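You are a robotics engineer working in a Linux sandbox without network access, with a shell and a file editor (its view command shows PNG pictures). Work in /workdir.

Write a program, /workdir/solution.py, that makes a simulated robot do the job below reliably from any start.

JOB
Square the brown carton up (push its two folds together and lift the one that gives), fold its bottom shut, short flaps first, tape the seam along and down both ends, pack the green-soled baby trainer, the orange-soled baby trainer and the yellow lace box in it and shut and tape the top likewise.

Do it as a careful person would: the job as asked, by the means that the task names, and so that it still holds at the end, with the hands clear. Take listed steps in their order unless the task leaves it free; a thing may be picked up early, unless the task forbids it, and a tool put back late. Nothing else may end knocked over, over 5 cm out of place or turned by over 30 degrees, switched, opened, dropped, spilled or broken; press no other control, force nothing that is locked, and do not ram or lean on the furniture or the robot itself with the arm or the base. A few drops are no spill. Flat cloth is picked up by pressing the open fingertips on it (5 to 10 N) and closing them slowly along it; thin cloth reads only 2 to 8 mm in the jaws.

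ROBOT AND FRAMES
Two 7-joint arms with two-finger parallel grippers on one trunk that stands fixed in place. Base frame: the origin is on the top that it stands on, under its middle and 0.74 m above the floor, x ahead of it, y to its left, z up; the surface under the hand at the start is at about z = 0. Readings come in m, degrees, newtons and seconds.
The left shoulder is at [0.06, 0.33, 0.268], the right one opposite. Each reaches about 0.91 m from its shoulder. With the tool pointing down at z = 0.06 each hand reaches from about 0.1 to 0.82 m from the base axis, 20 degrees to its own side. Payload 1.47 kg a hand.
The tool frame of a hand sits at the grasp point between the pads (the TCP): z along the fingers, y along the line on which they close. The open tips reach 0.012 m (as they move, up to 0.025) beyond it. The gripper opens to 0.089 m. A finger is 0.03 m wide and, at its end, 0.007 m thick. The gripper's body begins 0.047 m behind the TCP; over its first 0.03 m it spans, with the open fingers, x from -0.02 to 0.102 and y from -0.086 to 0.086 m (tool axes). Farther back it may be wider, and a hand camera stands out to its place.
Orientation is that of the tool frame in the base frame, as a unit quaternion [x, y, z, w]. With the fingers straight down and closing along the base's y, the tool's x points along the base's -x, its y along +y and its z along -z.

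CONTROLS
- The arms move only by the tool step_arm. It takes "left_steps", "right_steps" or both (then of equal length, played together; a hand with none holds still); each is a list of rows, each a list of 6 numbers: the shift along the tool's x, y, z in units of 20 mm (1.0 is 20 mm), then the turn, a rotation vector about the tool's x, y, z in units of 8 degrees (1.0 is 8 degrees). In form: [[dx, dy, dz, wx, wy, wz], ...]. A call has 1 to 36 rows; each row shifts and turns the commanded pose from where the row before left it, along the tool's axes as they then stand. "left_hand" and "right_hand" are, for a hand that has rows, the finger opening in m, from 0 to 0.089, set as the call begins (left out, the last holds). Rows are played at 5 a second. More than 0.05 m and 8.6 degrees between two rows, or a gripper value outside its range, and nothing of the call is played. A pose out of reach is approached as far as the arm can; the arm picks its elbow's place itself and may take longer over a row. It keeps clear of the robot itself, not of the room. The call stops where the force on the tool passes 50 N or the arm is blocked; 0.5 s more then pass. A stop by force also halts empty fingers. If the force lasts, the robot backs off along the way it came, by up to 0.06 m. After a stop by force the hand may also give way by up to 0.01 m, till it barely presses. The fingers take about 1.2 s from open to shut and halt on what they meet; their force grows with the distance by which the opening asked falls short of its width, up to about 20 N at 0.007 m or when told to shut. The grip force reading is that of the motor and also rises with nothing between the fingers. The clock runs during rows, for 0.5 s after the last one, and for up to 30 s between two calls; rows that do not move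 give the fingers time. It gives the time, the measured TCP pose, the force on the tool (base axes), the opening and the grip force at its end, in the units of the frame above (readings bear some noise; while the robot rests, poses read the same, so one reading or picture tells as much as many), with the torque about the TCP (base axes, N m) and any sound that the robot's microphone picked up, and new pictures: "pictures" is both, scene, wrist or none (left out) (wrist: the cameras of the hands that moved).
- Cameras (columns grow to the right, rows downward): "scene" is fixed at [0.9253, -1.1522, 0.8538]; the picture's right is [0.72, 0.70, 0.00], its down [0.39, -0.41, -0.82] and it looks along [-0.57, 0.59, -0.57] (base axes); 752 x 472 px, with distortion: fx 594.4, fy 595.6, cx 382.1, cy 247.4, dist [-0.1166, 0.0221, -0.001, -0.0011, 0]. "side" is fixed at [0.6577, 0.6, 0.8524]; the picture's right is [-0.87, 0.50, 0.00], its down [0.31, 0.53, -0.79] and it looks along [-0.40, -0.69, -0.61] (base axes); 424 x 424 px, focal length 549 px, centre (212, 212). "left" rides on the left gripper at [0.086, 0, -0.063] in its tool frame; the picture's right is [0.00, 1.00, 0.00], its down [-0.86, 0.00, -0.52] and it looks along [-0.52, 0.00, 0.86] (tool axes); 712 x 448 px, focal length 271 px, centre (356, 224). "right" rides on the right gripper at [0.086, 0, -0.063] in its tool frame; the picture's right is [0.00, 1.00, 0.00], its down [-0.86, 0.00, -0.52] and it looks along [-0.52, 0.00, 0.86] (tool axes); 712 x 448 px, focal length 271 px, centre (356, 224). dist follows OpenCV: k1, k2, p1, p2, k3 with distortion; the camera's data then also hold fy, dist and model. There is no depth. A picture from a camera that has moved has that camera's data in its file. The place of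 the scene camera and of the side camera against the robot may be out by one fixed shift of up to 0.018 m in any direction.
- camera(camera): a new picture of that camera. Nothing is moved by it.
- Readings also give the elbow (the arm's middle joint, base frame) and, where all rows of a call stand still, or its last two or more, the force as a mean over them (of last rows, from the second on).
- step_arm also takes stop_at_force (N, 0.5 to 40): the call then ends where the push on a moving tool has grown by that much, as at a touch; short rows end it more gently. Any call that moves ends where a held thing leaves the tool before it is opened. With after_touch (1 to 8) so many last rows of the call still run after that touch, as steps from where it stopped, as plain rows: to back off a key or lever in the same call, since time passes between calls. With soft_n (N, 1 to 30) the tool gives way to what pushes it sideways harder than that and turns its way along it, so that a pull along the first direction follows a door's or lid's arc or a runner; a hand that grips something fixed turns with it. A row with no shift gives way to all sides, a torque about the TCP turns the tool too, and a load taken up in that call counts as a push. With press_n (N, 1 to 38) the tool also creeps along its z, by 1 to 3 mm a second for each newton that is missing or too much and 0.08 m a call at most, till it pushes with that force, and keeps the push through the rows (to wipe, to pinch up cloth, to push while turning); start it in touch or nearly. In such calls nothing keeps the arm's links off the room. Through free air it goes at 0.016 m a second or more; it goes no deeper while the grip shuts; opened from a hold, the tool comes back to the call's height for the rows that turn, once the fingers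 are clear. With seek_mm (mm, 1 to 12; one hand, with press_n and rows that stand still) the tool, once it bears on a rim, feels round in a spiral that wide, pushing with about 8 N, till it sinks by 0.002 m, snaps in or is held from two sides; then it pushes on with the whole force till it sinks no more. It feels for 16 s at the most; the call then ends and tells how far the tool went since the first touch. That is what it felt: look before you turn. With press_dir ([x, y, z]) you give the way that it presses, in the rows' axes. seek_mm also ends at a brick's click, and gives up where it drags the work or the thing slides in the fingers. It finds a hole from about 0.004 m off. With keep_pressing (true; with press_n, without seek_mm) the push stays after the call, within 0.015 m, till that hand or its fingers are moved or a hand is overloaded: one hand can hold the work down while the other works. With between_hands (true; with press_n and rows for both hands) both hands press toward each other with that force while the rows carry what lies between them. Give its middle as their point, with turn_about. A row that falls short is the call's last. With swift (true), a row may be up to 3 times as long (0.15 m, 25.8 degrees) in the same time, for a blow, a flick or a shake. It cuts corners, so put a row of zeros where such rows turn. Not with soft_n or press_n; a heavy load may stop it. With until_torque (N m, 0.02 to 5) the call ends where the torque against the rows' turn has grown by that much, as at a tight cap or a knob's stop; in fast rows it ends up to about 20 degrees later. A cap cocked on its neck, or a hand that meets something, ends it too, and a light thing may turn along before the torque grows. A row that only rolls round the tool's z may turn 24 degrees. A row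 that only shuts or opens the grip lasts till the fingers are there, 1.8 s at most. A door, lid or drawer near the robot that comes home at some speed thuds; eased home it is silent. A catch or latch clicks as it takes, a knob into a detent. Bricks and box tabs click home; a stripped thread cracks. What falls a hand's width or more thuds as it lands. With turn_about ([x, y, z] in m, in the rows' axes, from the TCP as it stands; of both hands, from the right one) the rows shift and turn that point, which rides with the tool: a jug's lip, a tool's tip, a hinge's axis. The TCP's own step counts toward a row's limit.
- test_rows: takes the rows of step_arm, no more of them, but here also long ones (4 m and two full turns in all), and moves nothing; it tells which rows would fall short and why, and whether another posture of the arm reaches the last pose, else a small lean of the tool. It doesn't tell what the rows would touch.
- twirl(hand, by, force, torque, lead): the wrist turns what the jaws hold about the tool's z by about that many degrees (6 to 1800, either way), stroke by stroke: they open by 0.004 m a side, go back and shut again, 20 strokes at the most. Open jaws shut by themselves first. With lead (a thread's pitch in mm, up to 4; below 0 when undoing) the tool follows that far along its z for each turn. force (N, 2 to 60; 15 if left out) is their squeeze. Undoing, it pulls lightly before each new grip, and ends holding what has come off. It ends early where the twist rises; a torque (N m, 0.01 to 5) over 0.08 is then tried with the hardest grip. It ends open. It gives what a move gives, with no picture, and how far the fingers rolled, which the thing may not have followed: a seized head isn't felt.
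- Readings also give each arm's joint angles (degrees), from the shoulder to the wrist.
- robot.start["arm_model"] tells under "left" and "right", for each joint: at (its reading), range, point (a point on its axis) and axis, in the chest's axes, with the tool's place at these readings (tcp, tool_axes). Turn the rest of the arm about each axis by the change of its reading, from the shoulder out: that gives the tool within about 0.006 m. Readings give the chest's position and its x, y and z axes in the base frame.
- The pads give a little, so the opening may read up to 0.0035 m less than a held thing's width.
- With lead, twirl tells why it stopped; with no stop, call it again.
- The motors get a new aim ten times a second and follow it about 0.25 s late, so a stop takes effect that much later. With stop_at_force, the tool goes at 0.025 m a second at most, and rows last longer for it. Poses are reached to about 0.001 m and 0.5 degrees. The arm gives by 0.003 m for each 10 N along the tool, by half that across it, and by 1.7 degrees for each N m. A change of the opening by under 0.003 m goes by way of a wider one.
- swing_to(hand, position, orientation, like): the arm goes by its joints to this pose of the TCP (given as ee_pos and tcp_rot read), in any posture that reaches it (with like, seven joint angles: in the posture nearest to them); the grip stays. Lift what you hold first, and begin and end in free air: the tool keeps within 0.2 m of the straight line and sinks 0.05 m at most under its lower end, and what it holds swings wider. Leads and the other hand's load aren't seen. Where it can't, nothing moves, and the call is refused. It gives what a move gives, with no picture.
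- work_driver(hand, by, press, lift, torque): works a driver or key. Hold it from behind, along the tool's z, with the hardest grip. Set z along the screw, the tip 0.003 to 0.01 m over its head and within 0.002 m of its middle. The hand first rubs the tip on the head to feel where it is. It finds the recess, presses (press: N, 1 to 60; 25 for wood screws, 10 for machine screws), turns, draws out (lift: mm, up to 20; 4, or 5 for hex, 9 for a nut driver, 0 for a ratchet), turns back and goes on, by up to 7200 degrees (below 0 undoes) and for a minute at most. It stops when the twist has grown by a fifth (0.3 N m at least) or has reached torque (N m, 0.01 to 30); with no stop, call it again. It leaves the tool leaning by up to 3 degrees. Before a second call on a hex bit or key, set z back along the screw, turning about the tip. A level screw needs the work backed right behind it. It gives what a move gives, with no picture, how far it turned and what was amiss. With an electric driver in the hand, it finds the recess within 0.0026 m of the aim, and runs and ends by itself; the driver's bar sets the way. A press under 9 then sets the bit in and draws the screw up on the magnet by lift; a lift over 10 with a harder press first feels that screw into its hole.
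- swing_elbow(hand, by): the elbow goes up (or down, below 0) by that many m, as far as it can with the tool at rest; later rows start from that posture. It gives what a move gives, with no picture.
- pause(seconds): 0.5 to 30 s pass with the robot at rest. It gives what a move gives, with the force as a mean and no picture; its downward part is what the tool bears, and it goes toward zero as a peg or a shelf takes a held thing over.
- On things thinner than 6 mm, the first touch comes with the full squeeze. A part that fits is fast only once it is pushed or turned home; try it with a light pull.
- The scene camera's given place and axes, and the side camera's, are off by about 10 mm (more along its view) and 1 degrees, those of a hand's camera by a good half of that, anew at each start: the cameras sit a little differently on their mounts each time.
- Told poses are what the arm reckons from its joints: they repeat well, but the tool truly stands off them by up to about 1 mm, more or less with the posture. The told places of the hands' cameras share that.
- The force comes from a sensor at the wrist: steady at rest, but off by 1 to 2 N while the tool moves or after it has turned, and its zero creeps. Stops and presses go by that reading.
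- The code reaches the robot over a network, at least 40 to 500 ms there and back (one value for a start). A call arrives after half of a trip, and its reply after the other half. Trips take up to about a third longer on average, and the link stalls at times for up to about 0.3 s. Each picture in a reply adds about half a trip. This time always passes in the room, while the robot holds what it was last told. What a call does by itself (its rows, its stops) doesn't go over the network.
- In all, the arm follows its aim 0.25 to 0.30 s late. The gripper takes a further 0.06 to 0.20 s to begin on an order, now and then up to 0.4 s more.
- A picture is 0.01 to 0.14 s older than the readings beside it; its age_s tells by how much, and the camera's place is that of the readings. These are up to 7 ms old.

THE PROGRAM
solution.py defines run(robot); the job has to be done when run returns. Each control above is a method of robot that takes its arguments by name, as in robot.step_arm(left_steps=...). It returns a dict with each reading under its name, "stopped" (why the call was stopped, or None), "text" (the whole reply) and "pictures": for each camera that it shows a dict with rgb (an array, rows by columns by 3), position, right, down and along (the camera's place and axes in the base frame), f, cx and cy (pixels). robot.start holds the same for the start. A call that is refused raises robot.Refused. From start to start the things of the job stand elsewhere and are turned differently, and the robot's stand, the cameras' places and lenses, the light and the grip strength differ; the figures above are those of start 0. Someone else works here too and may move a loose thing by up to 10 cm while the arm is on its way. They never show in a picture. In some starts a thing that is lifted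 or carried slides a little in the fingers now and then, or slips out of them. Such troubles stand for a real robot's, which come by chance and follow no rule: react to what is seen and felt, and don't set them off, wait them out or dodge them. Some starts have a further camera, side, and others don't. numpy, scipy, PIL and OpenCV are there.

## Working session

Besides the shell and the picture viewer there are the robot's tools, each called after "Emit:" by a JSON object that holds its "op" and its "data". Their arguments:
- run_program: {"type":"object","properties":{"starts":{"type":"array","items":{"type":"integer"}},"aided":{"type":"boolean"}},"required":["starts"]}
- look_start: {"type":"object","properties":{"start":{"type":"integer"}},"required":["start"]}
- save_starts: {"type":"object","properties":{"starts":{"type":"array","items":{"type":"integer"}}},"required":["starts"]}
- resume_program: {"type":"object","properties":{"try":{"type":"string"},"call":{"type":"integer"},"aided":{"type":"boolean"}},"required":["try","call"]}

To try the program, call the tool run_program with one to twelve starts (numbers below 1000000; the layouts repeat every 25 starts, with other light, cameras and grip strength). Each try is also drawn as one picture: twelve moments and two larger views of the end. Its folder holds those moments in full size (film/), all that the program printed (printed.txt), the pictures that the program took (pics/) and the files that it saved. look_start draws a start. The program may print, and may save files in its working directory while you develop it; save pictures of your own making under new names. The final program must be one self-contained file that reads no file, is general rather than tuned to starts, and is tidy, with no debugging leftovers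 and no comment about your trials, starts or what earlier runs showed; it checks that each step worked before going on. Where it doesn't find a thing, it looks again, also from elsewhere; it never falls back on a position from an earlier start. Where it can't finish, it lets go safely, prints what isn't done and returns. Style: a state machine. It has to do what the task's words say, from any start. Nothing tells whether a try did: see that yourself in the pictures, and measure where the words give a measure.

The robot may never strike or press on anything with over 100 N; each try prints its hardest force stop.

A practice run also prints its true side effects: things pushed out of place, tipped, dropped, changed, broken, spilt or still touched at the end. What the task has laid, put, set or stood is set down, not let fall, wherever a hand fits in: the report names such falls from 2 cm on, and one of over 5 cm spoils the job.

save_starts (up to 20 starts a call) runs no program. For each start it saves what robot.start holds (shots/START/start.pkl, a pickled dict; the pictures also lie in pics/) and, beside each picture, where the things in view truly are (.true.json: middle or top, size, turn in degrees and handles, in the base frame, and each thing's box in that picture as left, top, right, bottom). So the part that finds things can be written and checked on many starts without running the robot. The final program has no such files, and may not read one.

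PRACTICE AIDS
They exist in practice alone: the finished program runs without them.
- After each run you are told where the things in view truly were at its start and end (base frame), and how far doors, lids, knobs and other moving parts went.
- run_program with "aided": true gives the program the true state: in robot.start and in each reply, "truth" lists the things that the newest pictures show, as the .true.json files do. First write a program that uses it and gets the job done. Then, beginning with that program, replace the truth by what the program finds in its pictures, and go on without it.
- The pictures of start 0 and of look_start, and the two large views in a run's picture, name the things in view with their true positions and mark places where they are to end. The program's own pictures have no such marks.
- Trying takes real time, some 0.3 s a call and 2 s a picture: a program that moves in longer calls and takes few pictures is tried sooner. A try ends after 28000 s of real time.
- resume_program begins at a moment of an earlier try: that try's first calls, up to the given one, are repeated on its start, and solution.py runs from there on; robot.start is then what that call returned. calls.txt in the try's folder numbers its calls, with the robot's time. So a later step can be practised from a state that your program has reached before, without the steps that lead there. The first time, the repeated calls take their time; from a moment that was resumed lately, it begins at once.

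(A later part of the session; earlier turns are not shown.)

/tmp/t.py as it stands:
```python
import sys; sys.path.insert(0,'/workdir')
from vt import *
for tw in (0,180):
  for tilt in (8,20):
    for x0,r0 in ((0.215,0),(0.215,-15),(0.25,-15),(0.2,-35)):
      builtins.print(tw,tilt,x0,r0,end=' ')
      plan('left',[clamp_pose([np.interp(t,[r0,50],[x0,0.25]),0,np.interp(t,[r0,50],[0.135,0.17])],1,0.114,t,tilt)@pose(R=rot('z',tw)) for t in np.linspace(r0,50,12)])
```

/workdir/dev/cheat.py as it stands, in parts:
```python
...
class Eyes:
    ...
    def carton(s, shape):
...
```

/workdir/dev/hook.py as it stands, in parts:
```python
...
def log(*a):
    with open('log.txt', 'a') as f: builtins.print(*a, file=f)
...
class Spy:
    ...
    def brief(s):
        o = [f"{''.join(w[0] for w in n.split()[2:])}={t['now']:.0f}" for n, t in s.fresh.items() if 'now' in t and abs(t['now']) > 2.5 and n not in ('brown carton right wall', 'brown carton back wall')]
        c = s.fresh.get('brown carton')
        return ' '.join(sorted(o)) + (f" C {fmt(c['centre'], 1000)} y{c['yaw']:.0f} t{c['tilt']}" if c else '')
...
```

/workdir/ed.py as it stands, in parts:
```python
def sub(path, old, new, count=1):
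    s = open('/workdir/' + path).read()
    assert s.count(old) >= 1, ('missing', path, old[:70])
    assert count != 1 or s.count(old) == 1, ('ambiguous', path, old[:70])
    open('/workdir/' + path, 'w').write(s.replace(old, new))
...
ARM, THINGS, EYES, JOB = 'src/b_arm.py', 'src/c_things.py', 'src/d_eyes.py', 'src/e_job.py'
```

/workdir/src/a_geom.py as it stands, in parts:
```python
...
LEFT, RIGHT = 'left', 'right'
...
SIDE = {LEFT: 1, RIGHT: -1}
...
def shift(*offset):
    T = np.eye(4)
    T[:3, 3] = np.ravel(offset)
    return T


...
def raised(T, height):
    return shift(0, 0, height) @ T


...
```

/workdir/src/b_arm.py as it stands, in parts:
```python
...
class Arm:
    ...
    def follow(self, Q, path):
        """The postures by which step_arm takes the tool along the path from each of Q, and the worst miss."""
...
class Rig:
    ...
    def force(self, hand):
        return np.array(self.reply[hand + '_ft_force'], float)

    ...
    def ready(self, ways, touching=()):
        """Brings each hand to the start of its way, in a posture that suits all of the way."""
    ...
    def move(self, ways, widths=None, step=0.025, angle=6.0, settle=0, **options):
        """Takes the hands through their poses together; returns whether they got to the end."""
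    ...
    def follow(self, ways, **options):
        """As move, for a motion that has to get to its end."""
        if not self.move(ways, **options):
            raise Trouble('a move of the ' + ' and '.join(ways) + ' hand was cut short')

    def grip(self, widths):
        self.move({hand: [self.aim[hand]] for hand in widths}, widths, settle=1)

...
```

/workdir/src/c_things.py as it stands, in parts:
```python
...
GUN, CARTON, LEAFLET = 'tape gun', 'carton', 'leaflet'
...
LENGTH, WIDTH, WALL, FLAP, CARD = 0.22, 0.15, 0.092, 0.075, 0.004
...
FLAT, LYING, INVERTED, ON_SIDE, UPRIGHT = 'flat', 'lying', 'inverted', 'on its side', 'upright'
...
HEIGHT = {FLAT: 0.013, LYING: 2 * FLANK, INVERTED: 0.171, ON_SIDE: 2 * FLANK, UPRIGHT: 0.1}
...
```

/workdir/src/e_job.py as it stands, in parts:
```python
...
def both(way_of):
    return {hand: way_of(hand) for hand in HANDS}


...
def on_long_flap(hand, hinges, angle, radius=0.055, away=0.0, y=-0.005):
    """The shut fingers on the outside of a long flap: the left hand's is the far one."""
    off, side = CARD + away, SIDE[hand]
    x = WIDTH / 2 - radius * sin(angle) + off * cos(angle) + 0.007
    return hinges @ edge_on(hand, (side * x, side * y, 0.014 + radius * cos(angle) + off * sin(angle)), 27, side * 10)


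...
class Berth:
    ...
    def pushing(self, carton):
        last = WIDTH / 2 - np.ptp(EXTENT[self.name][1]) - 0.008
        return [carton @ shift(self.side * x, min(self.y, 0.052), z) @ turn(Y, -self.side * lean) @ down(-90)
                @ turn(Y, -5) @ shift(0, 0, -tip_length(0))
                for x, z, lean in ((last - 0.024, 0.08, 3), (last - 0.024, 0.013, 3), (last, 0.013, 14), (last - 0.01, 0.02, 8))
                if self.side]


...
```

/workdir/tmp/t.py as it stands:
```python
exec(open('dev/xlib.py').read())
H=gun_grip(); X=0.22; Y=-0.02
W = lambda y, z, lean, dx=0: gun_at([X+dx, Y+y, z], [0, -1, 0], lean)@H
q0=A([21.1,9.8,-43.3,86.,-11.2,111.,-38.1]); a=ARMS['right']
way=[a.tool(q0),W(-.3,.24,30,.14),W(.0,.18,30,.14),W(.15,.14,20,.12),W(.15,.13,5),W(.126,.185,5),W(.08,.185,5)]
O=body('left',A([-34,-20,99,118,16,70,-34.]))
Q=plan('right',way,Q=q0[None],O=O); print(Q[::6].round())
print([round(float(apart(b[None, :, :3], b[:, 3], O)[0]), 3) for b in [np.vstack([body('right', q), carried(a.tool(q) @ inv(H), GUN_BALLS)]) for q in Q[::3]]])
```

```bash
cd /workdir && cat dev/hook.py dev/cheat.py dev/t.py mk res lg; cat fake.py ed.py
```

```text
# ======== dev only
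import builtins, pickle, base64, time, traceback, json
np.set_printoptions(precision=3, suppress=True, linewidth=220)
def log(*a):
    with open('log.txt', 'a') as f: builtins.print(*a, file=f)
def fmt(v, k=1, n=0): return ','.join(f'{x * k:.{n}f}' for x in v)
class Spy:
    def __init__(s, robot):
        s.r = robot; s.start = robot.start; s.Refused = robot.Refused; s.truth = {}; s.fresh = {}; s.t = robot.start['time']; s.n = 0; s.note(robot.start)
        global SPY; SPY = s
    def note(s, rep):
        s.t = rep.get('time', s.t)
        if rep.get('truth'):
            s.fresh = {t['name']: t for t in rep['truth']}; s.truth.update(s.fresh)
    def brief(s):
        o = [f"{''.join(w[0] for w in n.split()[2:])}={t['now']:.0f}" for n, t in s.fresh.items() if 'now' in t and abs(t['now']) > 2.5 and n not in ('brown carton right wall', 'brown carton back wall')]
        c = s.fresh.get('brown carton')
        return ' '.join(sorted(o)) + (f" C {fmt(c['centre'], 1000)} y{c['yaw']:.0f} t{c['tilt']}" if c else '')
    def __getattr__(s, name):
        def call(**a):
            try: rep = getattr(s.r, name)(**a)
            except s.Refused as e:
                log(f'  {s.t:.0f} REFUSED {name} {e}')
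                if name == 'swing_to':
                    h = a['hand']; Q = np.linspace(JOB.rig.joints(h), a['like'], 5); c = (*JOB.rig.clearance(h, Q), JOB.rig.spacing(h, Q))
                    log('     ', h, fmt(Q[0]), '->', fmt(Q[-1]), 'own', fmt(c[0], 1000), 'room', fmt(c[1], 1000), 'mut', fmt(c[2], 1000), 'z', fmt(JOB.rig.arms[h].frames(Q)[1][:, 7, 2], 1000))
                raise
            s.note(rep); s.n += 1
            if name in ('step_arm', 'swing_to'):
                hs = [a['hand']] if name == 'swing_to' else [h for h in HANDS if h + '_steps' in a]
                odd = [l[:260] for l in rep['text'].split('\n') if 'heard' in l or 'reach' in l] + (['touch' if 'as was asked' in rep['stopped'] else rep['stopped'][:130]] if rep['stopped'] else [])
                if name == 'swing_to':
                    off = np.abs(np.array(rep[hs[0] + '_joint angles']) - a['like']).max()
                    if off > 6: odd.append(f'off {fmt(a["like"])} got {fmt(rep[hs[0] + "_joint angles"])} from {fmt(JOB.rig.joints(hs[0]))}')
                if odd or (VERBOSE and name == 'step_arm'):
                    log(f'  {s.n}', name[:2], *[f"{h[0]} {fmt(rep[h + '_ee_pos'], 1000)} F {fmt(rep[h + '_ft_force'])} w{rep[h + '_width'] * 1000:.0f} |" for h in hs], s.brief() if VERBOSE > 1 else '', *odd)
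            return rep
        return call
_plan = Rig.plan
def tell(rig, ways, touching, c, tr, tag=''):
    log(f'    plan {tag} {c:.1f}', *([] if tr is None else [f"mut {ball_gap(*rig.balls(LEFT, tr[LEFT]), *rig.balls(RIGHT, tr[RIGHT])).min() * 1000:.0f}"] + [f"| {h[0]} {fmt(tr[h][0])} o/r {fmt([d.min() for d in rig.clearance(h, tr[h], touching)], 1000)} lim {rig.arms[h].spare_travel(tr[h]).min():.0f}" for h in ways]))
def plan(self, ways, touching=(), partner=None):
    c, tr = _plan(self, ways, touching, partner); st = traceback.extract_stack()
    if c > PLAN_LIMIT * len(ways) and st[-2].name == 'ready': tell(self, ways, touching, c, tr, st[-3].name)
    return c, tr
Rig.plan = plan; PLAN_LIMIT = 3
VERBOSE = 1
MEMORY = None; STOP_AT = None; MAX_STEPS = 60
_step = Job.step
def step(self):
    global MAX_STEPS
    MAX_STEPS -= 1
    mem = dict(job={k: v for k, v in vars(self).items() if k not in ('rig', 'eyes')}, eyes={k: v for k, v in vars(self.eyes).items() if k not in ('rig', 'views')},
               rig={k: getattr(self.rig, k) for k in ('aim', 'load')}, obstacles={n: [(b.frame, b.half) for b in g] for n, g in self.rig.obstacles.items() if n not in ('mast', 'fence')}, truth=SPY.truth, n=SPY.n, reply={k: v for k, v in self.rig.reply.items() if k != 'pictures'})
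    pickle.dump(mem, open(f'mem_{SPY.n:04d}_{self.state}.pkl', 'wb'))
    log(f'== {self.state} t={SPY.t:.0f} call {SPY.n}')
    if self.state == STOP_AT or MAX_STEPS < 0: return 'done'
    return _step(self)
Job.step = step
def run(robot):
    global JOB
    JOB = job = Job(Spy(robot))
    if MEMORY:
        import zlib
        m = pickle.loads(zlib.decompress(base64.b64decode(MEMORY))); vars(job).update(m['job']); vars(job.eyes).update(m['eyes']); vars(job.rig).update(m['rig']); SPY.truth = {**m['truth'], **SPY.truth}; SPY.n = m.get('n', 0)
        job.rig.obstacles.update({n: [Block(f, *np.c_[-h, h]) for f, h in g] for n, g in m['obstacles'].items()})
    try: main(job)
    except Exception as e: log('EXC', repr(e), [(f.name, f.line[:60]) for f in traceback.extract_tb(e.__traceback__)[5:]])
def main(job):
    job.state = START_AT or job.state; job.run()
START_AT = None
def print(*a): log('PRINT', *a)
TRUE_NAME = {GREEN: 'green-soled baby trainer', ORANGE: 'orange-soled baby trainer', LACES: 'yellow lace box', GUN: 'red tape gun', CARTON: 'brown carton', LEAFLET: 'leaflet'}
HAND_CAMERA = shift(0.086, 0, -0.063) @ turn(Y, -31.16) @ turn(Z, 90)
def viewing(eye, target, heading):
    z = np.subtract(target, eye); z = z / norm(z); y = -np.array([cos(heading), sin(heading), 0]); y -= z * (y @ z); y /= norm(y)
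    T = shift(eye); T[:3, :3] = np.column_stack([np.cross(y, z), y, z]); return T @ inv(HAND_CAMERA)
SURVEY = {LEFT: [((0.40, 0.25, 0.46), (0.22, 0.22, 0), 0), ((0.26, 0.04, 0.46), (0.24, 0.1, 0), -80), ((0.17, 0.08, 0.48), (0.3, 0.05, 0), -160), ((0.36, 0.05, 0.50), (0.15, -0.05, 0), 0)],
          RIGHT: [((0.40, -0.25, 0.46), (0.22, -0.22, 0), 0), ((0.26, -0.04, 0.46), (0.24, -0.1, 0), 80), ((0.17, -0.12, 0.48), (0.33, -0.15, 0), 160), ((0.3, -0.62, 0.46), (0.18, -0.58, 0), -40)]}
def true_place(name, shape='flat'):
    t = SPY.truth[TRUE_NAME[name]]; T = on_table(*t['centre'][:2], t['yaw'])
    if name == CARTON and shape not in (FLAT, LYING):
        a = np.array(t['centre']); b = np.array(SPY.truth['brown carton back wall']['centre']); c = (a + b) / 2
        d = np.array(SPY.truth['brown carton left wall']['centre']) - SPY.truth['brown carton right wall']['centre']
        return on_table(c[0], c[1], np.degrees(np.arctan2(d[1], d[0])) - 90) @ shift(-0.0355 * (shape == ON_SIDE), 0, 0)
    if name in (GREEN, ORANGE, CARTON): return T @ turn(Z, 90)
    if name == LEAFLET: return T @ turn(Z, 90) @ shift(-0.0965, 0, 0)
    return T
class Eyes:
    def __init__(s, rig): s.rig = rig; s.places = {}
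    def shot(s, c): return s.rig.robot.camera(camera=c)
    def note(s, name, T): s.places[name] = T; s.rig.obstacles[name] = blocks_of(name, T); return T
    def survey(s):
        rig = s.rig
        rig.obstacles['unseen'] = [Block(BASE, (0.15, 1), (-1, 1), (0, 0.28)), Block(BASE, (-1, -0.08), (-1, 1), (0, 0.28))]
        for hand in HANDS:
            rig.rest(OTHER[hand])
            for v in SURVEY[hand]: rig.ready({hand: [viewing(*v)]}); s.shot(hand)
        del rig.obstacles['unseen']
        for n in (*GOODS, GUN, LEAFLET): s.note(n, true_place(n))
        s.places[CARTON] = true_place(CARTON)
    def spot(s, name, hand):
        s.shot(hand); t = SPY.truth[TRUE_NAME[name]]; log('    spot', name, t['centre'], t['yaw'], t['tilt']); return s.note(name, true_place(name))
    def inspect(s, name, hand):
        s.rig.ready({hand: [raised(s.places[name] @ shift(0.05, 0, 0) @ down(0), 0.25)]}); return s.spot(name, hand)
    def bare(s, P):
        t = SPY.truth['notebook']
        return (Block(on_table(*t['centre'][:2], t['yaw']), (-.078, .078), (-.105, .105), (0, 1)).distance(P) > 0.01) & (P[:, 1] < t['centre'][1] + 0.125)
    def carton(s, shape):
        rig = s.rig
        for hand in HANDS:
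            T = edge_on(hand, (0.255, -0.03 + 0.12 * SIDE[hand], 0.30), 10)
            if gap(T, rig.aim[hand])[0] > 0.005: rig.ready({h: [edge_on(h, (0.255, -0.03 + 0.12 * SIDE[h], 0.30), 10)] for h in HANDS})
        seen = {}
        for c in ('scene', *HANDS): s.shot(c); seen.update(SPY.fresh)
        SPY.fresh = seen
        T = s.places[CARTON] = true_place(CARTON, shape); log('    carton', shape, fmt(T[:2, 3], 1000), f'{yaw_of(T):.1f}', SPY.brief())
        s.expect(shape, T)
        return T
    def expect(s, stance, T, shut=False):
        s.stance = stance; s.places[CARTON] = T; r = REACH[stance]
        s.rig.obstacles[CARTON] = [Block(T, *(SHEET if stance == FLAT else ((-r, r), (-END, END), (0, HEIGHT[stance] + 0.06 * (stance in (INVERTED, UPRIGHT) and not shut)))))]
VERBOSE=0
def main(job):
    rig, eyes = job.rig, job.eyes
    rig.rest(RIGHT); S = eyes.places[ORANGE]; rig.grip({LEFT: 0})
    P = lambda x, z: S @ shift(x, 0, z + 0.0245) @ down(-90)
    rig.ready({LEFT: [P(0, .12), P(0, 0.02)]}, [ORANGE])
    for x in (-.065, -.045, -.025, -.005, .015, .035, .055):
        rig.follow({LEFT: [P(x, .065)]}); rig.touch(LEFT, P(x, 0.005), 2); log(x, round(rig.pose(LEFT)[2, 3] - .0245, 3)); rig.follow({LEFT: [P(x, .065)]})
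    rig.follow({LEFT: [P(0, .15)]}); rig.grip({LEFT: OPEN}); eyes.spot(ORANGE, LEFT)
    rig.ready({LEFT: [viewing((.56, .25, .07), (.358, .23, .03), 180)]}); eyes.spot(ORANGE, LEFT)
#!/bin/bash
# ./mk            final program;  ./mk a b ..  program + dev/hook.py + dev/a.py + dev/b.py
cd /workdir; cat src/*.py $( [ $# -gt 0 ] && echo dev/hook.py; for a in "$@"; do echo dev/$a.py; done) > solution.py; python3 -m py_compile solution.py
#!/usr/bin/env python3
# ./res RUN STATE [k] -> writes dev/mem.py, prints the call number
import sys, glob, base64, zlib
d = glob.glob(f'/workdir/runs/{sys.argv[1]}*')[0]; fs = sorted(glob.glob(f'{d}/mem_*_{sys.argv[2]}.pkl')); f = fs[int(sys.argv[3]) if len(sys.argv) > 3 else 0]
print(d.split('/')[-1], 'call', int(f.split('mem_')[1][:4]))
open('/workdir/dev/mem.py', 'w').write(f'MEMORY = {base64.b64encode(zlib.compress(open(f, "rb").read()))!r}\n')
#!/bin/bash
# logs of the newest run (all starts)
cd /workdir; n=${R:-$(ls runs | tail -1 | cut -c1-3)}; for d in runs/${n}*; do echo "# $d"; grep -E "${1:-.}" $d/log.txt | cut -c1-${W:-200} | tail -${N:-60}; done
# offline kinematic run: from fake import *; job = recall('041','tape') or fresh(start)
import glob, json, pickle, sys, time, os
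for f in sorted(glob.glob('/workdir/src/*.py')) + ['/workdir/dev/hook.py', '/workdir/dev/cheat.py']: exec(compile(open(f).read(), f, 'exec'))
print = builtins.print
def log(*a):
    if LOUD or str(a[0]).startswith(('    plan', 'EXC')): print(*a)
LOUD = False; VERBOSE = 0; Job.step = _step
def truths(s):
    o = {}
    for f in glob.glob(f'/workdir/shots/{s}/pics/*.true.json'):
        for t in json.load(open(f))['things']: o[t['name']] = t
    return o
class Fake:
    class Refused(Exception): pass
    def __init__(s, reply):
        s.start = dict(reply); s.rep = dict(reply); s.arms = {h: Arm(SIDE[h]) for h in HANDS}; s.cmd = {h: s.arms[h].tool(reply[h + '_joint angles']) for h in HANDS}; s.rep.pop('truth', None); s.swings = 0
    def set(s, h, q):
        T = s.arms[h].tool(q); s.rep.update({h + '_joint angles': q, h + '_ee_pos': T[:3, 3], h + '_tcp_rot': Rotation.from_matrix(T[:3, :3]).as_quat(), 'stopped': None, 'text': ''})
    def camera(s, **a): return dict(s.rep)
    def swing_to(s, hand, like, **a): s.set(hand, np.array(like)); s.cmd[hand] = s.arms[hand].tool(like); s.swings += 1; return dict(s.rep)
    def step_arm(s, **a):
        Qs = {}
        for h in HANDS:
            if h + '_steps' not in a: continue
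            path = []
            for r in a[h + '_steps']: s.cmd[h] = s.cmd[h] @ shift(np.array(r[:3]) * .02) @ turn(r[3:], 8); path.append(s.cmd[h])
            Q, miss = s.arms[h].follow(np.array(s.rep[h + '_joint angles'], float), path); Qs[h] = Q[0]; s.set(h, Q[0, -1])
            if h + '_hand' in a:
                names = [f.name for f in traceback.extract_stack()]
                s.rep[h + '_width'] = a[h + '_hand'] or (0.022 if 'take_gun' in names else 0.042 if 'pick' in names else 0)
        for h, Q in Qs.items():
            o, r = (d.min() for d in JOB.rig.clearance(h, Q, [CARTON, GUN, *GOODS])); m = ball_gap(*JOB.rig.balls(h, Q), *JOB.rig.balls(OTHER[h], Qs.get(OTHER[h], np.array(s.rep[OTHER[h] + '_joint angles'])))).min(); lim = s.arms[h].spare_travel(Q).min()
            if o < .045 or r < .006 or m < .03 or lim < 8:
                f = [f for f in traceback.extract_stack() if 'e_job' in f.filename or 'cheat' in f.filename][-1]; print(f'   !! {f.name}:{f.lineno} {h[0]} own {o*1e3:.0f} room {r*1e3:.0f} mut {m*1e3:.0f} lim {lim:.0f} q {fmt(Q[-1])}')
        if 'stop_at_force' in a: s.rep['stopped'] = 'as was asked'
        return dict(s.rep)
def force(self, hand):
    f = traceback.extract_stack()[-2]
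    return np.zeros(3) if f.line.startswith(('slack =', 'unloaded')) else np.array([0, (35 if f.name == 'square_up' else 9) * SIDE[hand], 30])
Rig.force = force
def roll_on(self, hand, way, normal, *a): self.rig.follow({hand: [shift(normal * .012) @ way[0], *way, shift(normal * .012) @ way[-1]]})
Job.roll_on = roll_on
def recall(run, state, k=0):
    global JOB
    m = pickle.load(open(sorted(glob.glob(f'/workdir/runs/{run}*/mem_*_{state}.pkl'))[k], 'rb')); fake = Fake(m['reply'])
    JOB = job = Job(Spy(fake)); vars(job).update(m['job']); vars(job.eyes).update(m['eyes']); vars(job.rig).update(m['rig']); SPY.truth = m['truth']; fake.cmd = dict(job.rig.aim)
    job.rig.obstacles.update({n: [Block(f, *np.c_[-h, h]) for f, h in g] for n, g in m['obstacles'].items()})
    return job
_true_place = true_place
def true_place(name, shape=FLAT): return JOB.eyes.places[name] if name in JOB.eyes.places else _true_place(name, shape)
def go(job, until='done'):
    while job.state not in (until, 'done'):
        t = time.time(); n = SPY.r.swings; st = job.state
        try: job.state = job.step()
        except Trouble as e: print('EXC', st, e, [(f.name, f.lineno) for f in traceback.extract_tb(e.__traceback__)[2:]]); return False
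        if LOUD or time.time() - t > 15: print('==', st, f'{time.time() - t:.1f}s', SPY.r.swings - n, 'swings')
    return True
def show(rig, ways, touching=(CARTON,), tag=''):
    c, tr = _plan(rig, ways, touching); tell(rig, ways, touching, c, tr, tag); return tr
def sub(path, old, new, count=1):
    s = open('/workdir/' + path).read()
    assert s.count(old) >= 1, ('missing', path, old[:70])
    assert count != 1 or s.count(old) == 1, ('ambiguous', path, old[:70])
    open('/workdir/' + path, 'w').write(s.replace(old, new))
def method(path, text, after=None):
    """replace (or insert after a named def) the defs in text, by name and indentation"""
    import re
    s = open('/workdir/' + path).read(); text = text.strip('\n'); ind = len(text) - len(text.lstrip(' '))
    def span(name):
        m = list(re.finditer(r'^%sdef %s\(' % (' ' * ind, name), s, re.M))
        if not m: return None
        assert len(m) == 1, name
        e = re.search(r'\n+(?= {0,%d}\S)|\n*\Z' % ind, s[m[0].end():]); return m[0].start(), m[0].end() + e.start()
    for part in re.split(r'\n+(?=%sdef )' % (' ' * ind), text):
        name = re.match(r' *def (\w+)', part)[1]; sp = span(name)
        if sp: s = s[:sp[0]] + part + s[sp[1]:]
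        else: e = span(after)[1]; s = s[:e] + ('\n\n' if ind else '\n\n\n') + part + s[e:]
        after = name
    open('/workdir/' + path, 'w').write(s)
def drop(path, name, ind=4):
    import re
    s = open('/workdir/' + path).read(); m = re.search(r'^%sdef %s\(' % (' ' * ind, name), s, re.M)
    e = re.search(r'\n+(?= {0,%d}\S)|\n*\Z' % ind, s[m.end():]); open('/workdir/' + path, 'w').write(s[:m.start()].rstrip('\n') + s[m.end() + e.start():])
ARM, THINGS, EYES, JOB = 'src/b_arm.py', 'src/c_things.py', 'src/d_eyes.py', 'src/e_job.py'
```

```bash
cd /workdir && ./res 047 pack; echo "MAX_STEPS=30; VERBOSE=1" > dev/t.py; ./mk cheat t mem
```

```text
047_start9 call 266
```

Emit:
{"op": "resume_program", "data": {"try": "047_start9", "call": 266, "aided": true}}

```text
start 9: the program ran to its end; ended at 697 s after 52 calls; force stops 1, the hardest at 57 N; side effects: pk laces is still touched; picture: runs/049_start9/film.png
truly, at the start (base frame, m): brown carton middle [0.239, -0.058, 0.002], turned -88.0 degrees; green-soled baby trainer middle [0.224, 0.294, 0.029], turned -66.0 degrees; brown carton inside top [0.199, -0.059, 0.079], turned -88.0 degrees; orange-soled baby trainer middle [0.247, 0.154, 0.029], turned 67.0 degrees; yellow lace box middle [0.06, 0.138, 0.013], turned -124.0 degrees; leaflet middle [0.474, -0.144, 0.133], turned -93.0 degrees; notebook middle [0.501, 0.295, 0.007], turned -10.0 degrees; brown carton back top flap middle [0.327, -0.206, 0.011], turned to 0.0 degrees (shut 90.0, open 0.0); brown carton front top flap middle [0.322, -0.056, 0.002], turned to 0.0 degrees (shut 90.0, open 0.0); brown carton left top flap middle [0.318, -0.021, 0.008], turned to 0.0 degrees (shut 90.0, open 0.0); brown carton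 right top flap middle [0.324, -0.241, 0.004], turned to -0.0 degrees (shut 90.0, open 0.0); brown carton back wall middle [0.243, -0.208, 0.011], turned to 178.0 degrees (shut 90.0, open 0.0); brown carton left wall middle [0.238, -0.023, 0.008], turned to 2.0 degrees (shut 90.0, open 0.0); brown carton right wall middle [0.244, -0.243, 0.004], turned to 2.0 degrees (shut 90.0, open 0.0); brown carton back bottom flap middle [0.159, -0.21, 0.011], turned to 0.0 degrees (shut 90.0, open 0.0); brown carton front bottom flap middle [0.155, -0.061, 0.002], turned to 0.0 degrees (shut 90.0, open 0.0)
truly, at the end (base frame, m): brown carton middle [0.354, -0.04, 0.047], turned -92.0 degrees; green-soled baby trainer middle [0.224, 0.294, 0.029], turned -66.0 degrees; brown carton inside top [0.277, -0.037, 0.008], turned -92.0 degrees; orange-soled baby trainer middle [0.358, 0.23, 0.029], turned 0.0 degrees; yellow lace box middle [0.305, 0.019, 0.022], turned -92.0 degrees; brown carton left bottom flap middle [0.281, 0.033, 0.006], turned to 89.8 degrees (shut 90.0, open 0.0); brown carton left wall middle [0.281, 0.071, 0.047], turned to 87.4 degrees (shut 90.0, open 0.0); brown carton front bottom flap middle [0.316, -0.039, 0.002], turned to 90.1 degrees (shut 90.0, open 0.0); brown carton back bottom flap middle [0.238, -0.042, 0.002], turned to 90.1 degrees (shut 90.0, open 0.0); brown carton back wall middle [0.2, -0.041, 0.047], turned to 92.6 degrees (shut 90.0, open 0.0); brown carton left top flap middle [0.281, 0.071, 0.127], turned to 0.0 degrees (shut 90.0, open 0.0); brown carton front top flap middle [0.353, -0.04, 0.131], turned to 1.4 degrees (shut 90.0, open 0.0); brown carton back top flap middle [0.201, -0.041, 0.131], turned to 0.7 degrees (shut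 90.0, open 0.0); brown carton right bottom flap middle [0.273, -0.114, 0.006], turned to 89.8 degrees (shut 90.0, open 0.0); brown carton right wall middle [0.273, -0.152, 0.047], turned to 87.4 degrees (shut 90.0, open 0.0); brown carton right top flap middle [0.273, -0.152, 0.127], turned to -0.0 degrees (shut 90.0, open 0.0)
truly, parts that move: brown carton back top flap turns from 90 (shut) to 0 (open) degrees: 0 at the start, 0 to 1.2 on the way, 0.7 at the end; brown carton front top flap turns from 90 (shut) to 0 (open) degrees: 0 at the start, 0 to 1.4 on the way, 1.4 at the end; brown carton left top flap turns from 90 (shut) to 0 (open) degrees: 0 at the start, 0 to 0 on the way, 0 at the end; brown carton right top flap turns from 90 (shut) to 0 (open) degrees: -0 at the start, -0 to -0 on the way, -0 at the end; brown carton back wall turns from 90 (shut) to 0 (open) degrees: 178 at the start, 92.6 to 178 on the way, 92.6 at the end; brown carton left wall turns from 90 (shut) to 0 (open) degrees: 2 at the start, 2 to 87.4 on the way, 87.4 at the end; brown carton right wall turns from 90 (shut) to 0 (open) degrees: 2 at the start, 2 to 87.4 on the way, 87.4 at the end; brown carton back bottom flap turns from 90 (shut) to 0 (open) degrees: 0 at the start, 0 to 90.2 on the way, 90.1 at the end
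```

```bash
cd /workdir && N=70 ./lg; ls runs/049_start9/pics
```

```text
# runs/049_start9
== pack t=577 call 266
    carton upright 270,-35 -2.3 bbf=90 fbf=90 lbf=90 lw=87 rbf=90 C 347,-35,47 y-92 t90
    plan pick 6.1 mut 278 | l 129,-39,-35,161,157,-40,-10 o/r 49,22 lim 14
  277 st l 60,138,128 F -0,-0,1 w66 | 
    spot lace box [0.06, 0.138, 0.013] -124.0 0
  279 st l 61,138,28 F -0,-0,1 w66 | 
  280 st l 61,138,28 F -0,-1,1 w39 | 
  281 st l 60,139,98 F -0,-0,1 w39 | 
  284 st l 260,190,40 F -1,-1,1 w39 | 
  285 st l 259,189,28 F 1,0,1 w39 |  touch
  286 st l 260,190,28 F 1,-0,-0 w66 | 
  287 st l 260,191,128 F 0,0,0 w66 | 
    spot lace box [0.26, 0.191, 0.013] 0.0 0
== pack t=620 call 288
    carton upright 270,-35 -2.3 bbf=90 lbf=90 lw=87 rbf=90 C 347,-35,47 y-92 t90
  302 st l 279,191,128 F 0,1,1 w66 | 
    spot lace box [0.26, 0.191, 0.013] 0.0 0
  304 st l 278,191,28 F -0,1,0 w66 | 
  305 st l 278,191,28 F 0,1,1 w39 | 
  306 st l 277,191,98 F 0,0,0 w39 | 
  313 st l 290,6,41 F -0,1,0 w39 |  touch
  314 st l 290,6,41 F 0,0,-0 w51 | 
  315 st l 291,6,101 F 0,1,0 w51 | 
    spot lace box [0.299, 0.024, 0.02] -92.0 0
  317 st l 291,6,101 F 0,0,0 w0 | 
  318 st l 276,8,58 F -1,0,4 w0 |  stopped in row 20 (left hand): the force on the tool passed its limit at 57 N (the readings are from after the stop); the commande
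EXC Trouble('a move of the left hand was cut short') [('pack', 'rig.follow({hand: pushing}, step=0.006, angle=3)'), ('follow', "raise Trouble('a move of the ' + ' and '.join(ways) + ' hand")]
324_scene.json
324_scene.png
325_left.json
325_left.png
326_right.json
326_right.png
333_left.json
333_left.png
344_left.json
344_left.png
349_scene.json
349_scene.png
350_left.json
350_left.png
351_right.json
351_right.png
359_left.json
359_left.png
373_left.json
373_left.png
```

View /workdir/runs/049_start9/film.png

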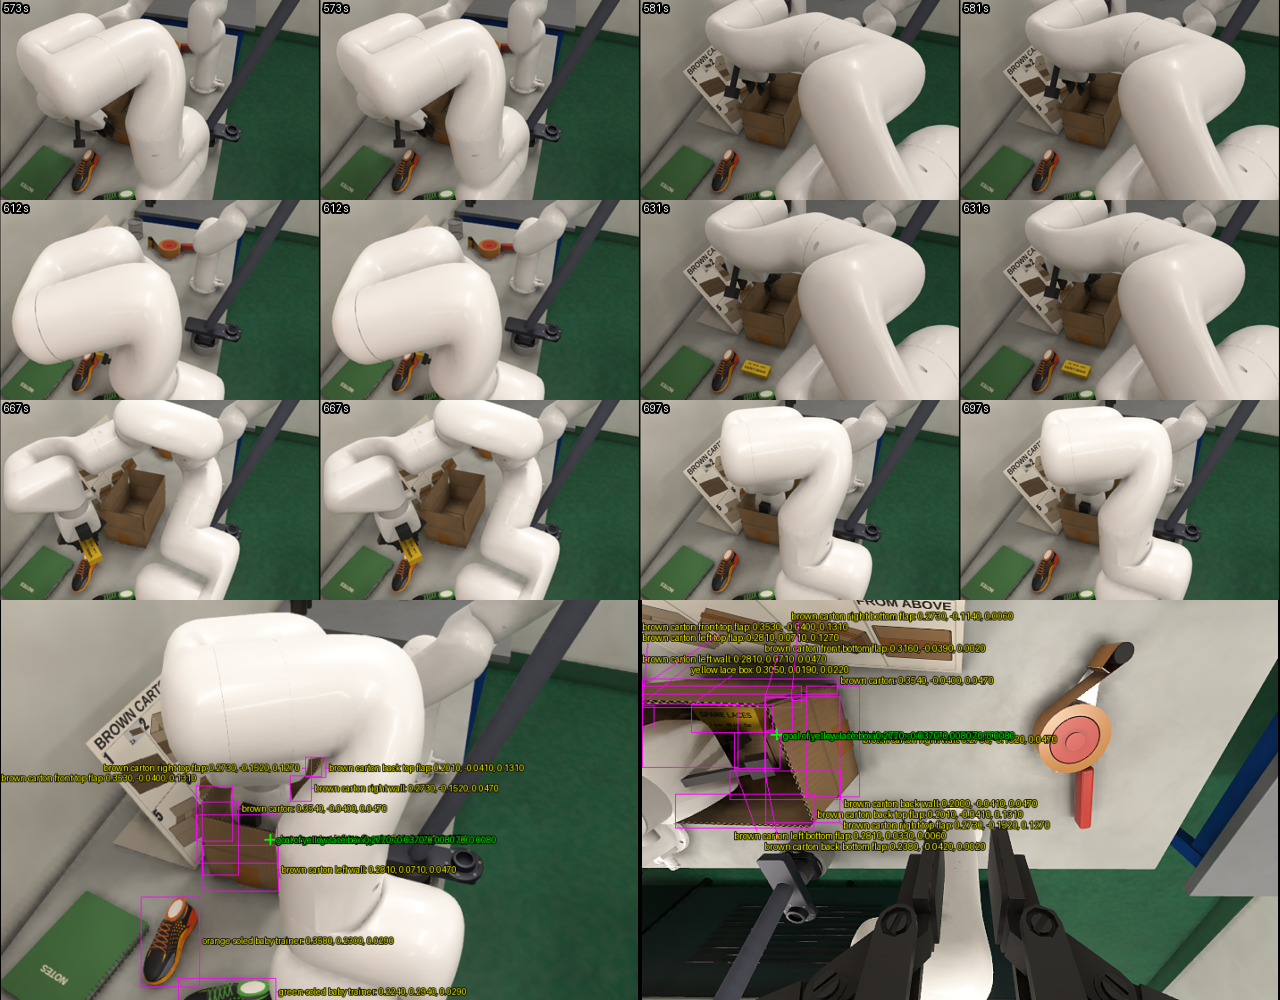

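View /workdir/runs/049_start9/pics/373_left.png

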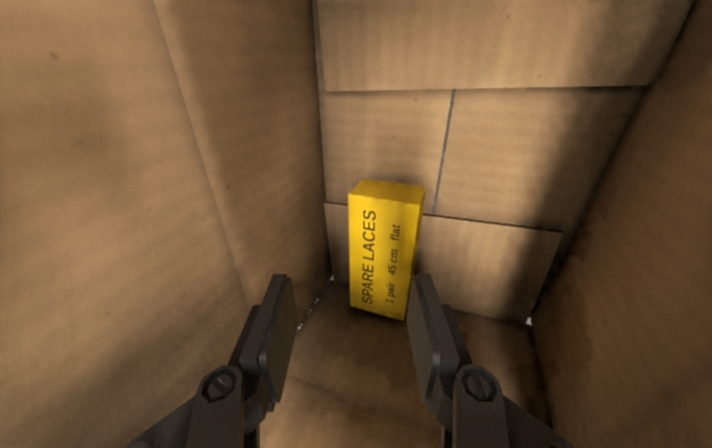

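```bash
cd /workdir && python3 - <<'EOF'
from ed import *
sub(JOB, "for x, z, lean in ((last - 0.024, 0.08, 3), (last - 0.024, 0.013, 3), (last, 0.013, 14), (last - 0.01, 0.02, 8))", "for x, z, lean in ((-0.009, 0.08, 0), (-0.009, 0.013, 0), (last, 0.013, 14), (last - 0.01, 0.02, 8))")
sub(JOB, "            rig.follow({hand: pushing}, step=0.006, angle=3)", "            rig.move({hand: pushing}, step=0.005, angle=3, stop_at_force=8)")
EOF
./res 049 pack 1; ./mk cheat t mem
```

```text
049_start9 call 288
```

Emit:
{"op": "resume_program", "data": {"try": "049_start9", "call": 288, "aided": true}}

```text
start 9: the program ran to its end; ended at 963 s after 156 calls; force stops 1, the hardest at 63 N; side effects: pk carton back top is still touched; pk carton front top is still touched; picture: runs/050_start9/film.png
truly, at the start (base frame, m): brown carton middle [0.239, -0.058, 0.002], turned -88.0 degrees; green-soled baby trainer middle [0.224, 0.294, 0.029], turned -66.0 degrees; brown carton inside top [0.199, -0.059, 0.079], turned -88.0 degrees; orange-soled baby trainer middle [0.247, 0.154, 0.029], turned 67.0 degrees; yellow lace box middle [0.06, 0.138, 0.013], turned -124.0 degrees; leaflet middle [0.474, -0.144, 0.133], turned -93.0 degrees; notebook middle [0.501, 0.295, 0.007], turned -10.0 degrees; brown carton back top flap middle [0.327, -0.206, 0.011], turned to 0.0 degrees (shut 90.0, open 0.0); brown carton front top flap middle [0.322, -0.056, 0.002], turned to 0.0 degrees (shut 90.0, open 0.0); brown carton left top flap middle [0.318, -0.021, 0.008], turned to 0.0 degrees (shut 90.0, open 0.0); brown carton right top flap middle [0.324, -0.241, 0.004], turned to -0.0 degrees (shut 90.0, open 0.0); brown carton back wall middle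 [0.243, -0.208, 0.011], turned to 178.0 degrees (shut 90.0, open 0.0); brown carton left wall middle [0.238, -0.023, 0.008], turned to 2.0 degrees (shut 90.0, open 0.0); brown carton right wall middle [0.244, -0.243, 0.004], turned to 2.0 degrees (shut 90.0, open 0.0); brown carton back bottom flap middle [0.159, -0.21, 0.011], turned to 0.0 degrees (shut 90.0, open 0.0); brown carton front bottom flap middle [0.155, -0.061, 0.002], turned to 0.0 degrees (shut 90.0, open 0.0)
truly, at the end (base frame, m): brown carton middle [0.373, -0.013, 0.047], turned -80.0 degrees; green-soled baby trainer middle [0.317, -0.051, 0.036], turned -164.0 degrees; orange-soled baby trainer middle [0.256, -0.004, 0.036], turned -176.0 degrees; yellow lace box middle [0.341, 0.04, 0.02], turned -79.0 degrees; brown carton back top flap middle [0.232, -0.045, 0.13], turned to 14.9 degrees (shut 90.0, open 0.0); brown carton front top flap middle [0.372, -0.013, 0.131], turned to 0.5 degrees (shut 90.0, open 0.0); brown carton right top flap middle [0.309, -0.102, 0.091], turned to 87.8 degrees (shut 90.0, open 0.0); brown carton left top flap middle [0.286, 0.045, 0.102], turned to 70.1 degrees (shut 90.0, open 0.0); brown carton back wall middle [0.223, -0.047, 0.047], turned to 92.6 degrees (shut 90.0, open 0.0); brown carton right wall middle [0.318, -0.14, 0.047], turned to 87.4 degrees (shut 90.0, open 0.0); brown carton left wall middle [0.278, 0.08, 0.047], turned to 87.4 degrees (shut 90.0, open 0.0); brown carton front bottom flap middle [0.335, -0.019, 0.002], turned to 90.0 degrees (shut 90.0, open 0.0); brown carton right bottom flap middle [0.309, -0.102, 0.005], turned to 89.7 degrees (shut 90.0, open 0.0); leaflet middle [0.489, -0.145, 0.133], turned -95.0 degrees; brown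 carton left bottom flap middle [0.286, 0.043, 0.005], turned to 89.7 degrees (shut 90.0, open 0.0); notebook middle [0.501, 0.295, 0.007], turned -10.0 degrees
truly, parts that move: brown carton back top flap turns from 90 (shut) to 0 (open) degrees: 0 at the start, -0.2 to 36.9 on the way, 14.9 at the end; brown carton front top flap turns from 90 (shut) to 0 (open) degrees: 0 at the start, -3.3 to 1.4 on the way, 0.5 at the end; brown carton left top flap turns from 90 (shut) to 0 (open) degrees: 0 at the start, 0 to 99.8 on the way, 70.1 at the end; brown carton right top flap turns from 90 (shut) to 0 (open) degrees: -0 at the start, -0 to 98.9 on the way, 87.8 at the end; brown carton back wall turns from 90 (shut) to 0 (open) degrees: 178 at the start, 92.6 to 178 on the way, 92.6 at the end; brown carton left wall turns from 90 (shut) to 0 (open) degrees: 2 at the start, 2 to 87.4 on the way, 87.4 at the end; brown carton right wall turns from 90 (shut) to 0 (open) degrees: 2 at the start, 2 to 87.4 on the way, 87.4 at the end; brown carton back bottom flap turns from 90 (shut) to 0 (open) degrees: 0 at the start, 0 to 90.2 on the way, 90 at the end
```

```bash
cd /workdir && N=70 W=170 ./lg; ls runs/050_start9/pics | grep png | tr '\n' ' '
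```

```text
# runs/050_start9
  331 st l 358,224,44 F -1,0,-0 w78 | 
  332 st l 358,224,44 F -1,0,0 w42 | 
  333 st l 358,225,114 F 0,0,-1 w42 | 
  336 st l 256,3,57 F -0,0,-1 w42 |  touch
  337 st l 256,3,57 F -0,0,0 w54 | 
  338 st l 255,0,118 F 0,-0,0 w54 | 
    spot orange-soled trainer [0.244, -0.001, 0.036] 180.0 0
  340 st l 255,1,118 F 0,0,-0 w0 | 
  341 st l 273,-8,44 F 0,-0,0 w0 | 
  342 st l 272,-8,219 F 0,0,-0 w0 | 
    spot orange-soled trainer [0.228, 0.001, 0.036] 176.0 0
== pack t=757 call 343
    carton upright 262,-35 -2.8 bbf=90 lbf=90 lw=87 rbf=90 C 339,-36,47 y-93 t90
  354 st l 210,287,144 F -0,1,0 w79 | 
    spot green-soled trainer [0.224, 0.294, 0.029] -66.0 0
  356 st l 210,288,44 F -1,1,-0 w79 | 
  357 st l 210,288,44 F -0,0,0 w40 | 
  358 st l 210,288,114 F -0,1,-1 w40 | 
  792 REFUSED swing_to it found no way there; nothing moved
      left 66,21,-76,156,-104,-57,149 -> 40,-12,-21,152,-8,30,71 own 100,102,104,106,109 room 40,35,38,48,43 mut 424,434,441,442,433 z 93,82,91,103,118
  792 REFUSED swing_to it found no way there; nothing moved
      left 66,21,-76,156,-104,-57,149 -> 53,4,-49,154,-56,-14,110 own 100,101,102,103,104 room 40,39,35,35,38 mut 424,430,434,438,441 z 93,83,82,85,91
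  795 REFUSED swing_to it found no way there; nothing moved
      left 53,4,-48,155,-52,-13,106 -> 40,-12,-21,152,-8,30,71 own 103,104,106,107,109 room 38,42,47,50,43 mut 442,443,442,439,433 z 91,96,102,109,118
  365 st l 345,190,56 F 0,0,-1 w40 | 
  366 st l 344,190,50 F -0,-0,0 w40 |  touch
  367 st l 344,190,50 F 0,-0,-0 w79 | 
  368 st l 345,191,144 F 0,0,-0 w79 | 
    spot green-soled trainer [0.358, 0.192, 0.035] -90.0 6
== pack t=807 call 369
    carton upright 262,-35 -2.8 bbf=90 lbf=90 lw=87 rbf=90 C 339,-36,47 y-93 t90
  381 st l 338,192,144 F -0,-1,-0 w79 | 
    spot green-soled trainer [0.358, 0.192, 0.035] -90.0 6
  383 st l 338,192,44 F 0,-0,0 w79 | 
  384 st l 338,192,44 F 0,-0,0 w47 | 
  385 st l 337,192,115 F -0,-0,-1 w47 | 
  845 REFUSED swing_to it found no way there; nothing moved
      left 94,-9,-22,166,127,-56,-91 -> 16,-37,45,161,55,-16,-100 own 74,82,83,75,59 room 90,68,52,55,64 mut 288,289,295,292,267 z 141,168,235,303,328
  848 REFUSED swing_to it found no way there; nothing moved
      left 53,-23,13,163,92,-35,-96 -> 16,-37,45,161,55,-16,-100 own 82,79,74,66,59 room 53,52,57,70,64 mut 295,294,291,285,267 z 234,270,302,322,328
  389 sw l 384,38,328 F 1,-0,-1 w47 |  off 16,-37,45,161,55,-16,-100 got 16,-38,44,162,47,-15,-93 from 32,-31,31,163,72,-24,-96
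  391 st l 268,-44,128 F 0,-0,-1 w47 |  touch
  392 st l 268,-44,128 F 0,-0,0 w59 | 
  393 st l 267,-44,112 F -1,0,0 w59 | 
    spot green-soled trainer [0.28, -0.059, 0.036] -177.0 0
  395 st l 268,-45,220 F -1,0,-0 w59 | 
    spot green-soled trainer [0.28, -0.059, 0.036] -177.0 0
== pack t=864 call 396
== fold_short_flaps t=864 call 396
    carton upright 266,-34 -2.6 bbf=90 fbf=90 lbf=90 lw=87 rbf=90 C 343,-34,47 y-93 t90
  402 st l 255,109,320 F 0,0,-0 w20 | r 254,-168,320 F -2,0,-0 w20 | 
  406 st l 274,128,168 F -0,1,1 w20 | r 260,-196,168 F -1,0,-0 w20 | 
  407 st l 271,32,114 F 0,2,4 w20 | r 265,-101,114 F -1,-1,4 w20 | 
  408 st l 272,81,235 F 0,-0,0 w20 | r 262,-149,235 F -1,1,-1 w20 | 
== pin_short_flaps t=896 call 408
    carton upright 266,-34 -2.6 bbf=90 fbf=90 lbf=90 ltf=54 lw=87 rbf=90 rtf=54 C 343,-35,47 y-93 t90
  415 st l 256,109,320 F 0,0,0 w89 | r 255,-169,320 F -2,0,-0 w0 | 
    plan pin_short_flaps 7.9 mut 39 | l 62,-6,-4,126,-0,60,55 o/r 135,54 lim 46 | r 100,-51,-12,152,156,-54,10 o/r 52,112 lim 17
  421 st l 297,-36,96 F 0,-0,5 w90 | r 152,-127,174 F -1,1,0 w0 | 
bbf=90 fbf=90 lbf=90 ltf=95 lw=87 rbf=90 rtf=97 C 343,-35,47 y-93 t90
  424 st r 226,-129,136 F -10,0,19 w0 | 
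  425 st r 196,-130,263 F -2,0,0 w0 | 
  426 st l 296,-36,224 F 0,1,0 w89 | 
== fold_long_flaps t=937 call 426
    carton upright 288,-32 8.7 bbf=90 btf=14 fbf=90 lbf=90 ltf=70 lw=87 rbf=90 rtf=88 C 363,-17,47 y-81 t90
  434 st l 255,109,320 F -0,0,0 w0 | r 255,-169,320 F -1,1,-0 w0 | 
    plan fold_long_flaps 10.0 mut 28 | l 24,-14,4,134,35,56,110 o/r 117,41 lim 33 | r 7,-41,15,152,-139,-59,-100 o/r 72,90 lim 29
  438 st l 392,3,178 F -0,0,0 w0 | r 223,-60,181 F -2,1,2 w0 | 
  439 st l 386,7,179 F 0,0,0 w0 | r 229,-60,181 F -2,0,1 w0 |  stopped in row 5 (right hand): the force on the tool passed its limit at 63 N (the readings are from after 
EXC Trouble('a move of the left and right hand was cut short') [('fold_long_flaps', 'rig.follow(folding, step=0.007, settle=8)'), ('follow', "raise Trouble('a move of the
345_left.png 350_scene.png 351_left.png 352_right.png 360_left.png 374_left.png 379_left.png 383_scene.png 384_left.png 385_right.png 389_left.png 398_left.png 403_left.png 406_scene.png 407_left.png 408_right.png 415_left.png 433_left.png 438_scene.png 439_left.png 440_right.png 446_left.png 461_left.png 463_left.png 466_scene.png 467_left.png 468_right.png 479_scene.png 480_left.png 481_right.png 489_scene.png 490_left.png 498_scene.png 499_left.png 500_right.png 
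```

```bash
cd /workdir && cat mont.py; P=runs/050_start9/pics; python3 mont.py 2>&1 | head -3
```

```text
import sys, cv2, numpy as np
def mont(files, cols, out, scale=1.0, label=True):
    ims=[]
    for f in files:
        im=cv2.imread(f)
        if scale!=1: im=cv2.resize(im,None,fx=scale,fy=scale,interpolation=cv2.INTER_AREA if scale<1 else cv2.INTER_CUBIC)
        if label: cv2.putText(im,'/'.join(f.split('/')[-3:])[-40:],(3,14),0,0.45,(0,255,255),1)
        ims.append(im)
    h=max(i.shape[0] for i in ims); w=max(i.shape[1] for i in ims)
    rows=(len(ims)+cols-1)//cols
    M=np.zeros((rows*h,cols*w,3),np.uint8)
    for k,i in enumerate(ims):
        M[k//cols*h:k//cols*h+i.shape[0],k%cols*w:k%cols*w+i.shape[1]]=i
    cv2.imwrite(out,M)
if __name__=='__main__':
    mont(sys.argv[4:],int(sys.argv[2]),sys.argv[1],float(sys.argv[3]))
Traceback (most recent call last):
  File "/workdir/mont.py", line 16, in <module>
    mont(sys.argv[4:],int(sys.argv[2]),sys.argv[1],float(sys.argv[3]))
```

```bash
cd /workdir && P=runs/050_start9/pics; python3 mont.py tmp/m.png 3 0.6 $P/{403_left,433_left,463_left,480_left,490_left,499_left}.png
```

```text
(no output)
```

View /workdir/tmp/m.png

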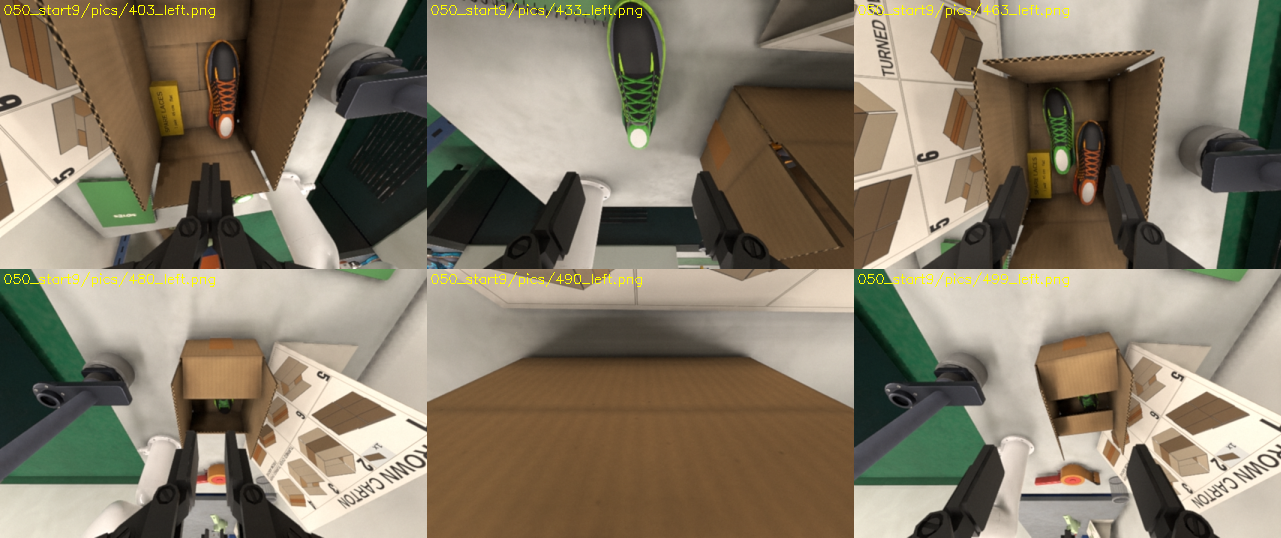

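```bash
cd /workdir && cat > dev/t.py <<'EOF'
VERBOSE=1
def main(job):
    rig, eyes = job.rig, job.eyes
    hinges = raised(eyes.carton(UPRIGHT), HEIGHT[UPRIGHT] - CARD)
    coming = both(lambda hand: [shift(0, SIDE[hand] * 0.05, 0) @ on_long_flap(hand, hinges, 0, 0.12, 0.02), on_long_flap(hand, hinges, 0, 0.1, 0.02), on_long_flap(hand, hinges, 0, away=0.02)])
    folding = both(lambda hand: [on_long_flap(hand, hinges, angle) for angle in np.linspace(0, 90, 16)])
    rig.grip(both(lambda hand: 0))
    rig.ready(both(lambda hand: coming[hand] + folding[hand]), [CARTON])
    rig.follow(coming)
    for a in range(0, 91, 5):
        rig.follow(both(lambda hand: [on_long_flap(hand, hinges, a)]), step=0.005, settle=2, pictures='wrist'); log(a, SPY.brief())
        if norm(rig.force(LEFT)) > 30: break
EOF
./res 050 pin_short_flaps; ./mk cheat t mem
```

```text
050_start9 call 408
```

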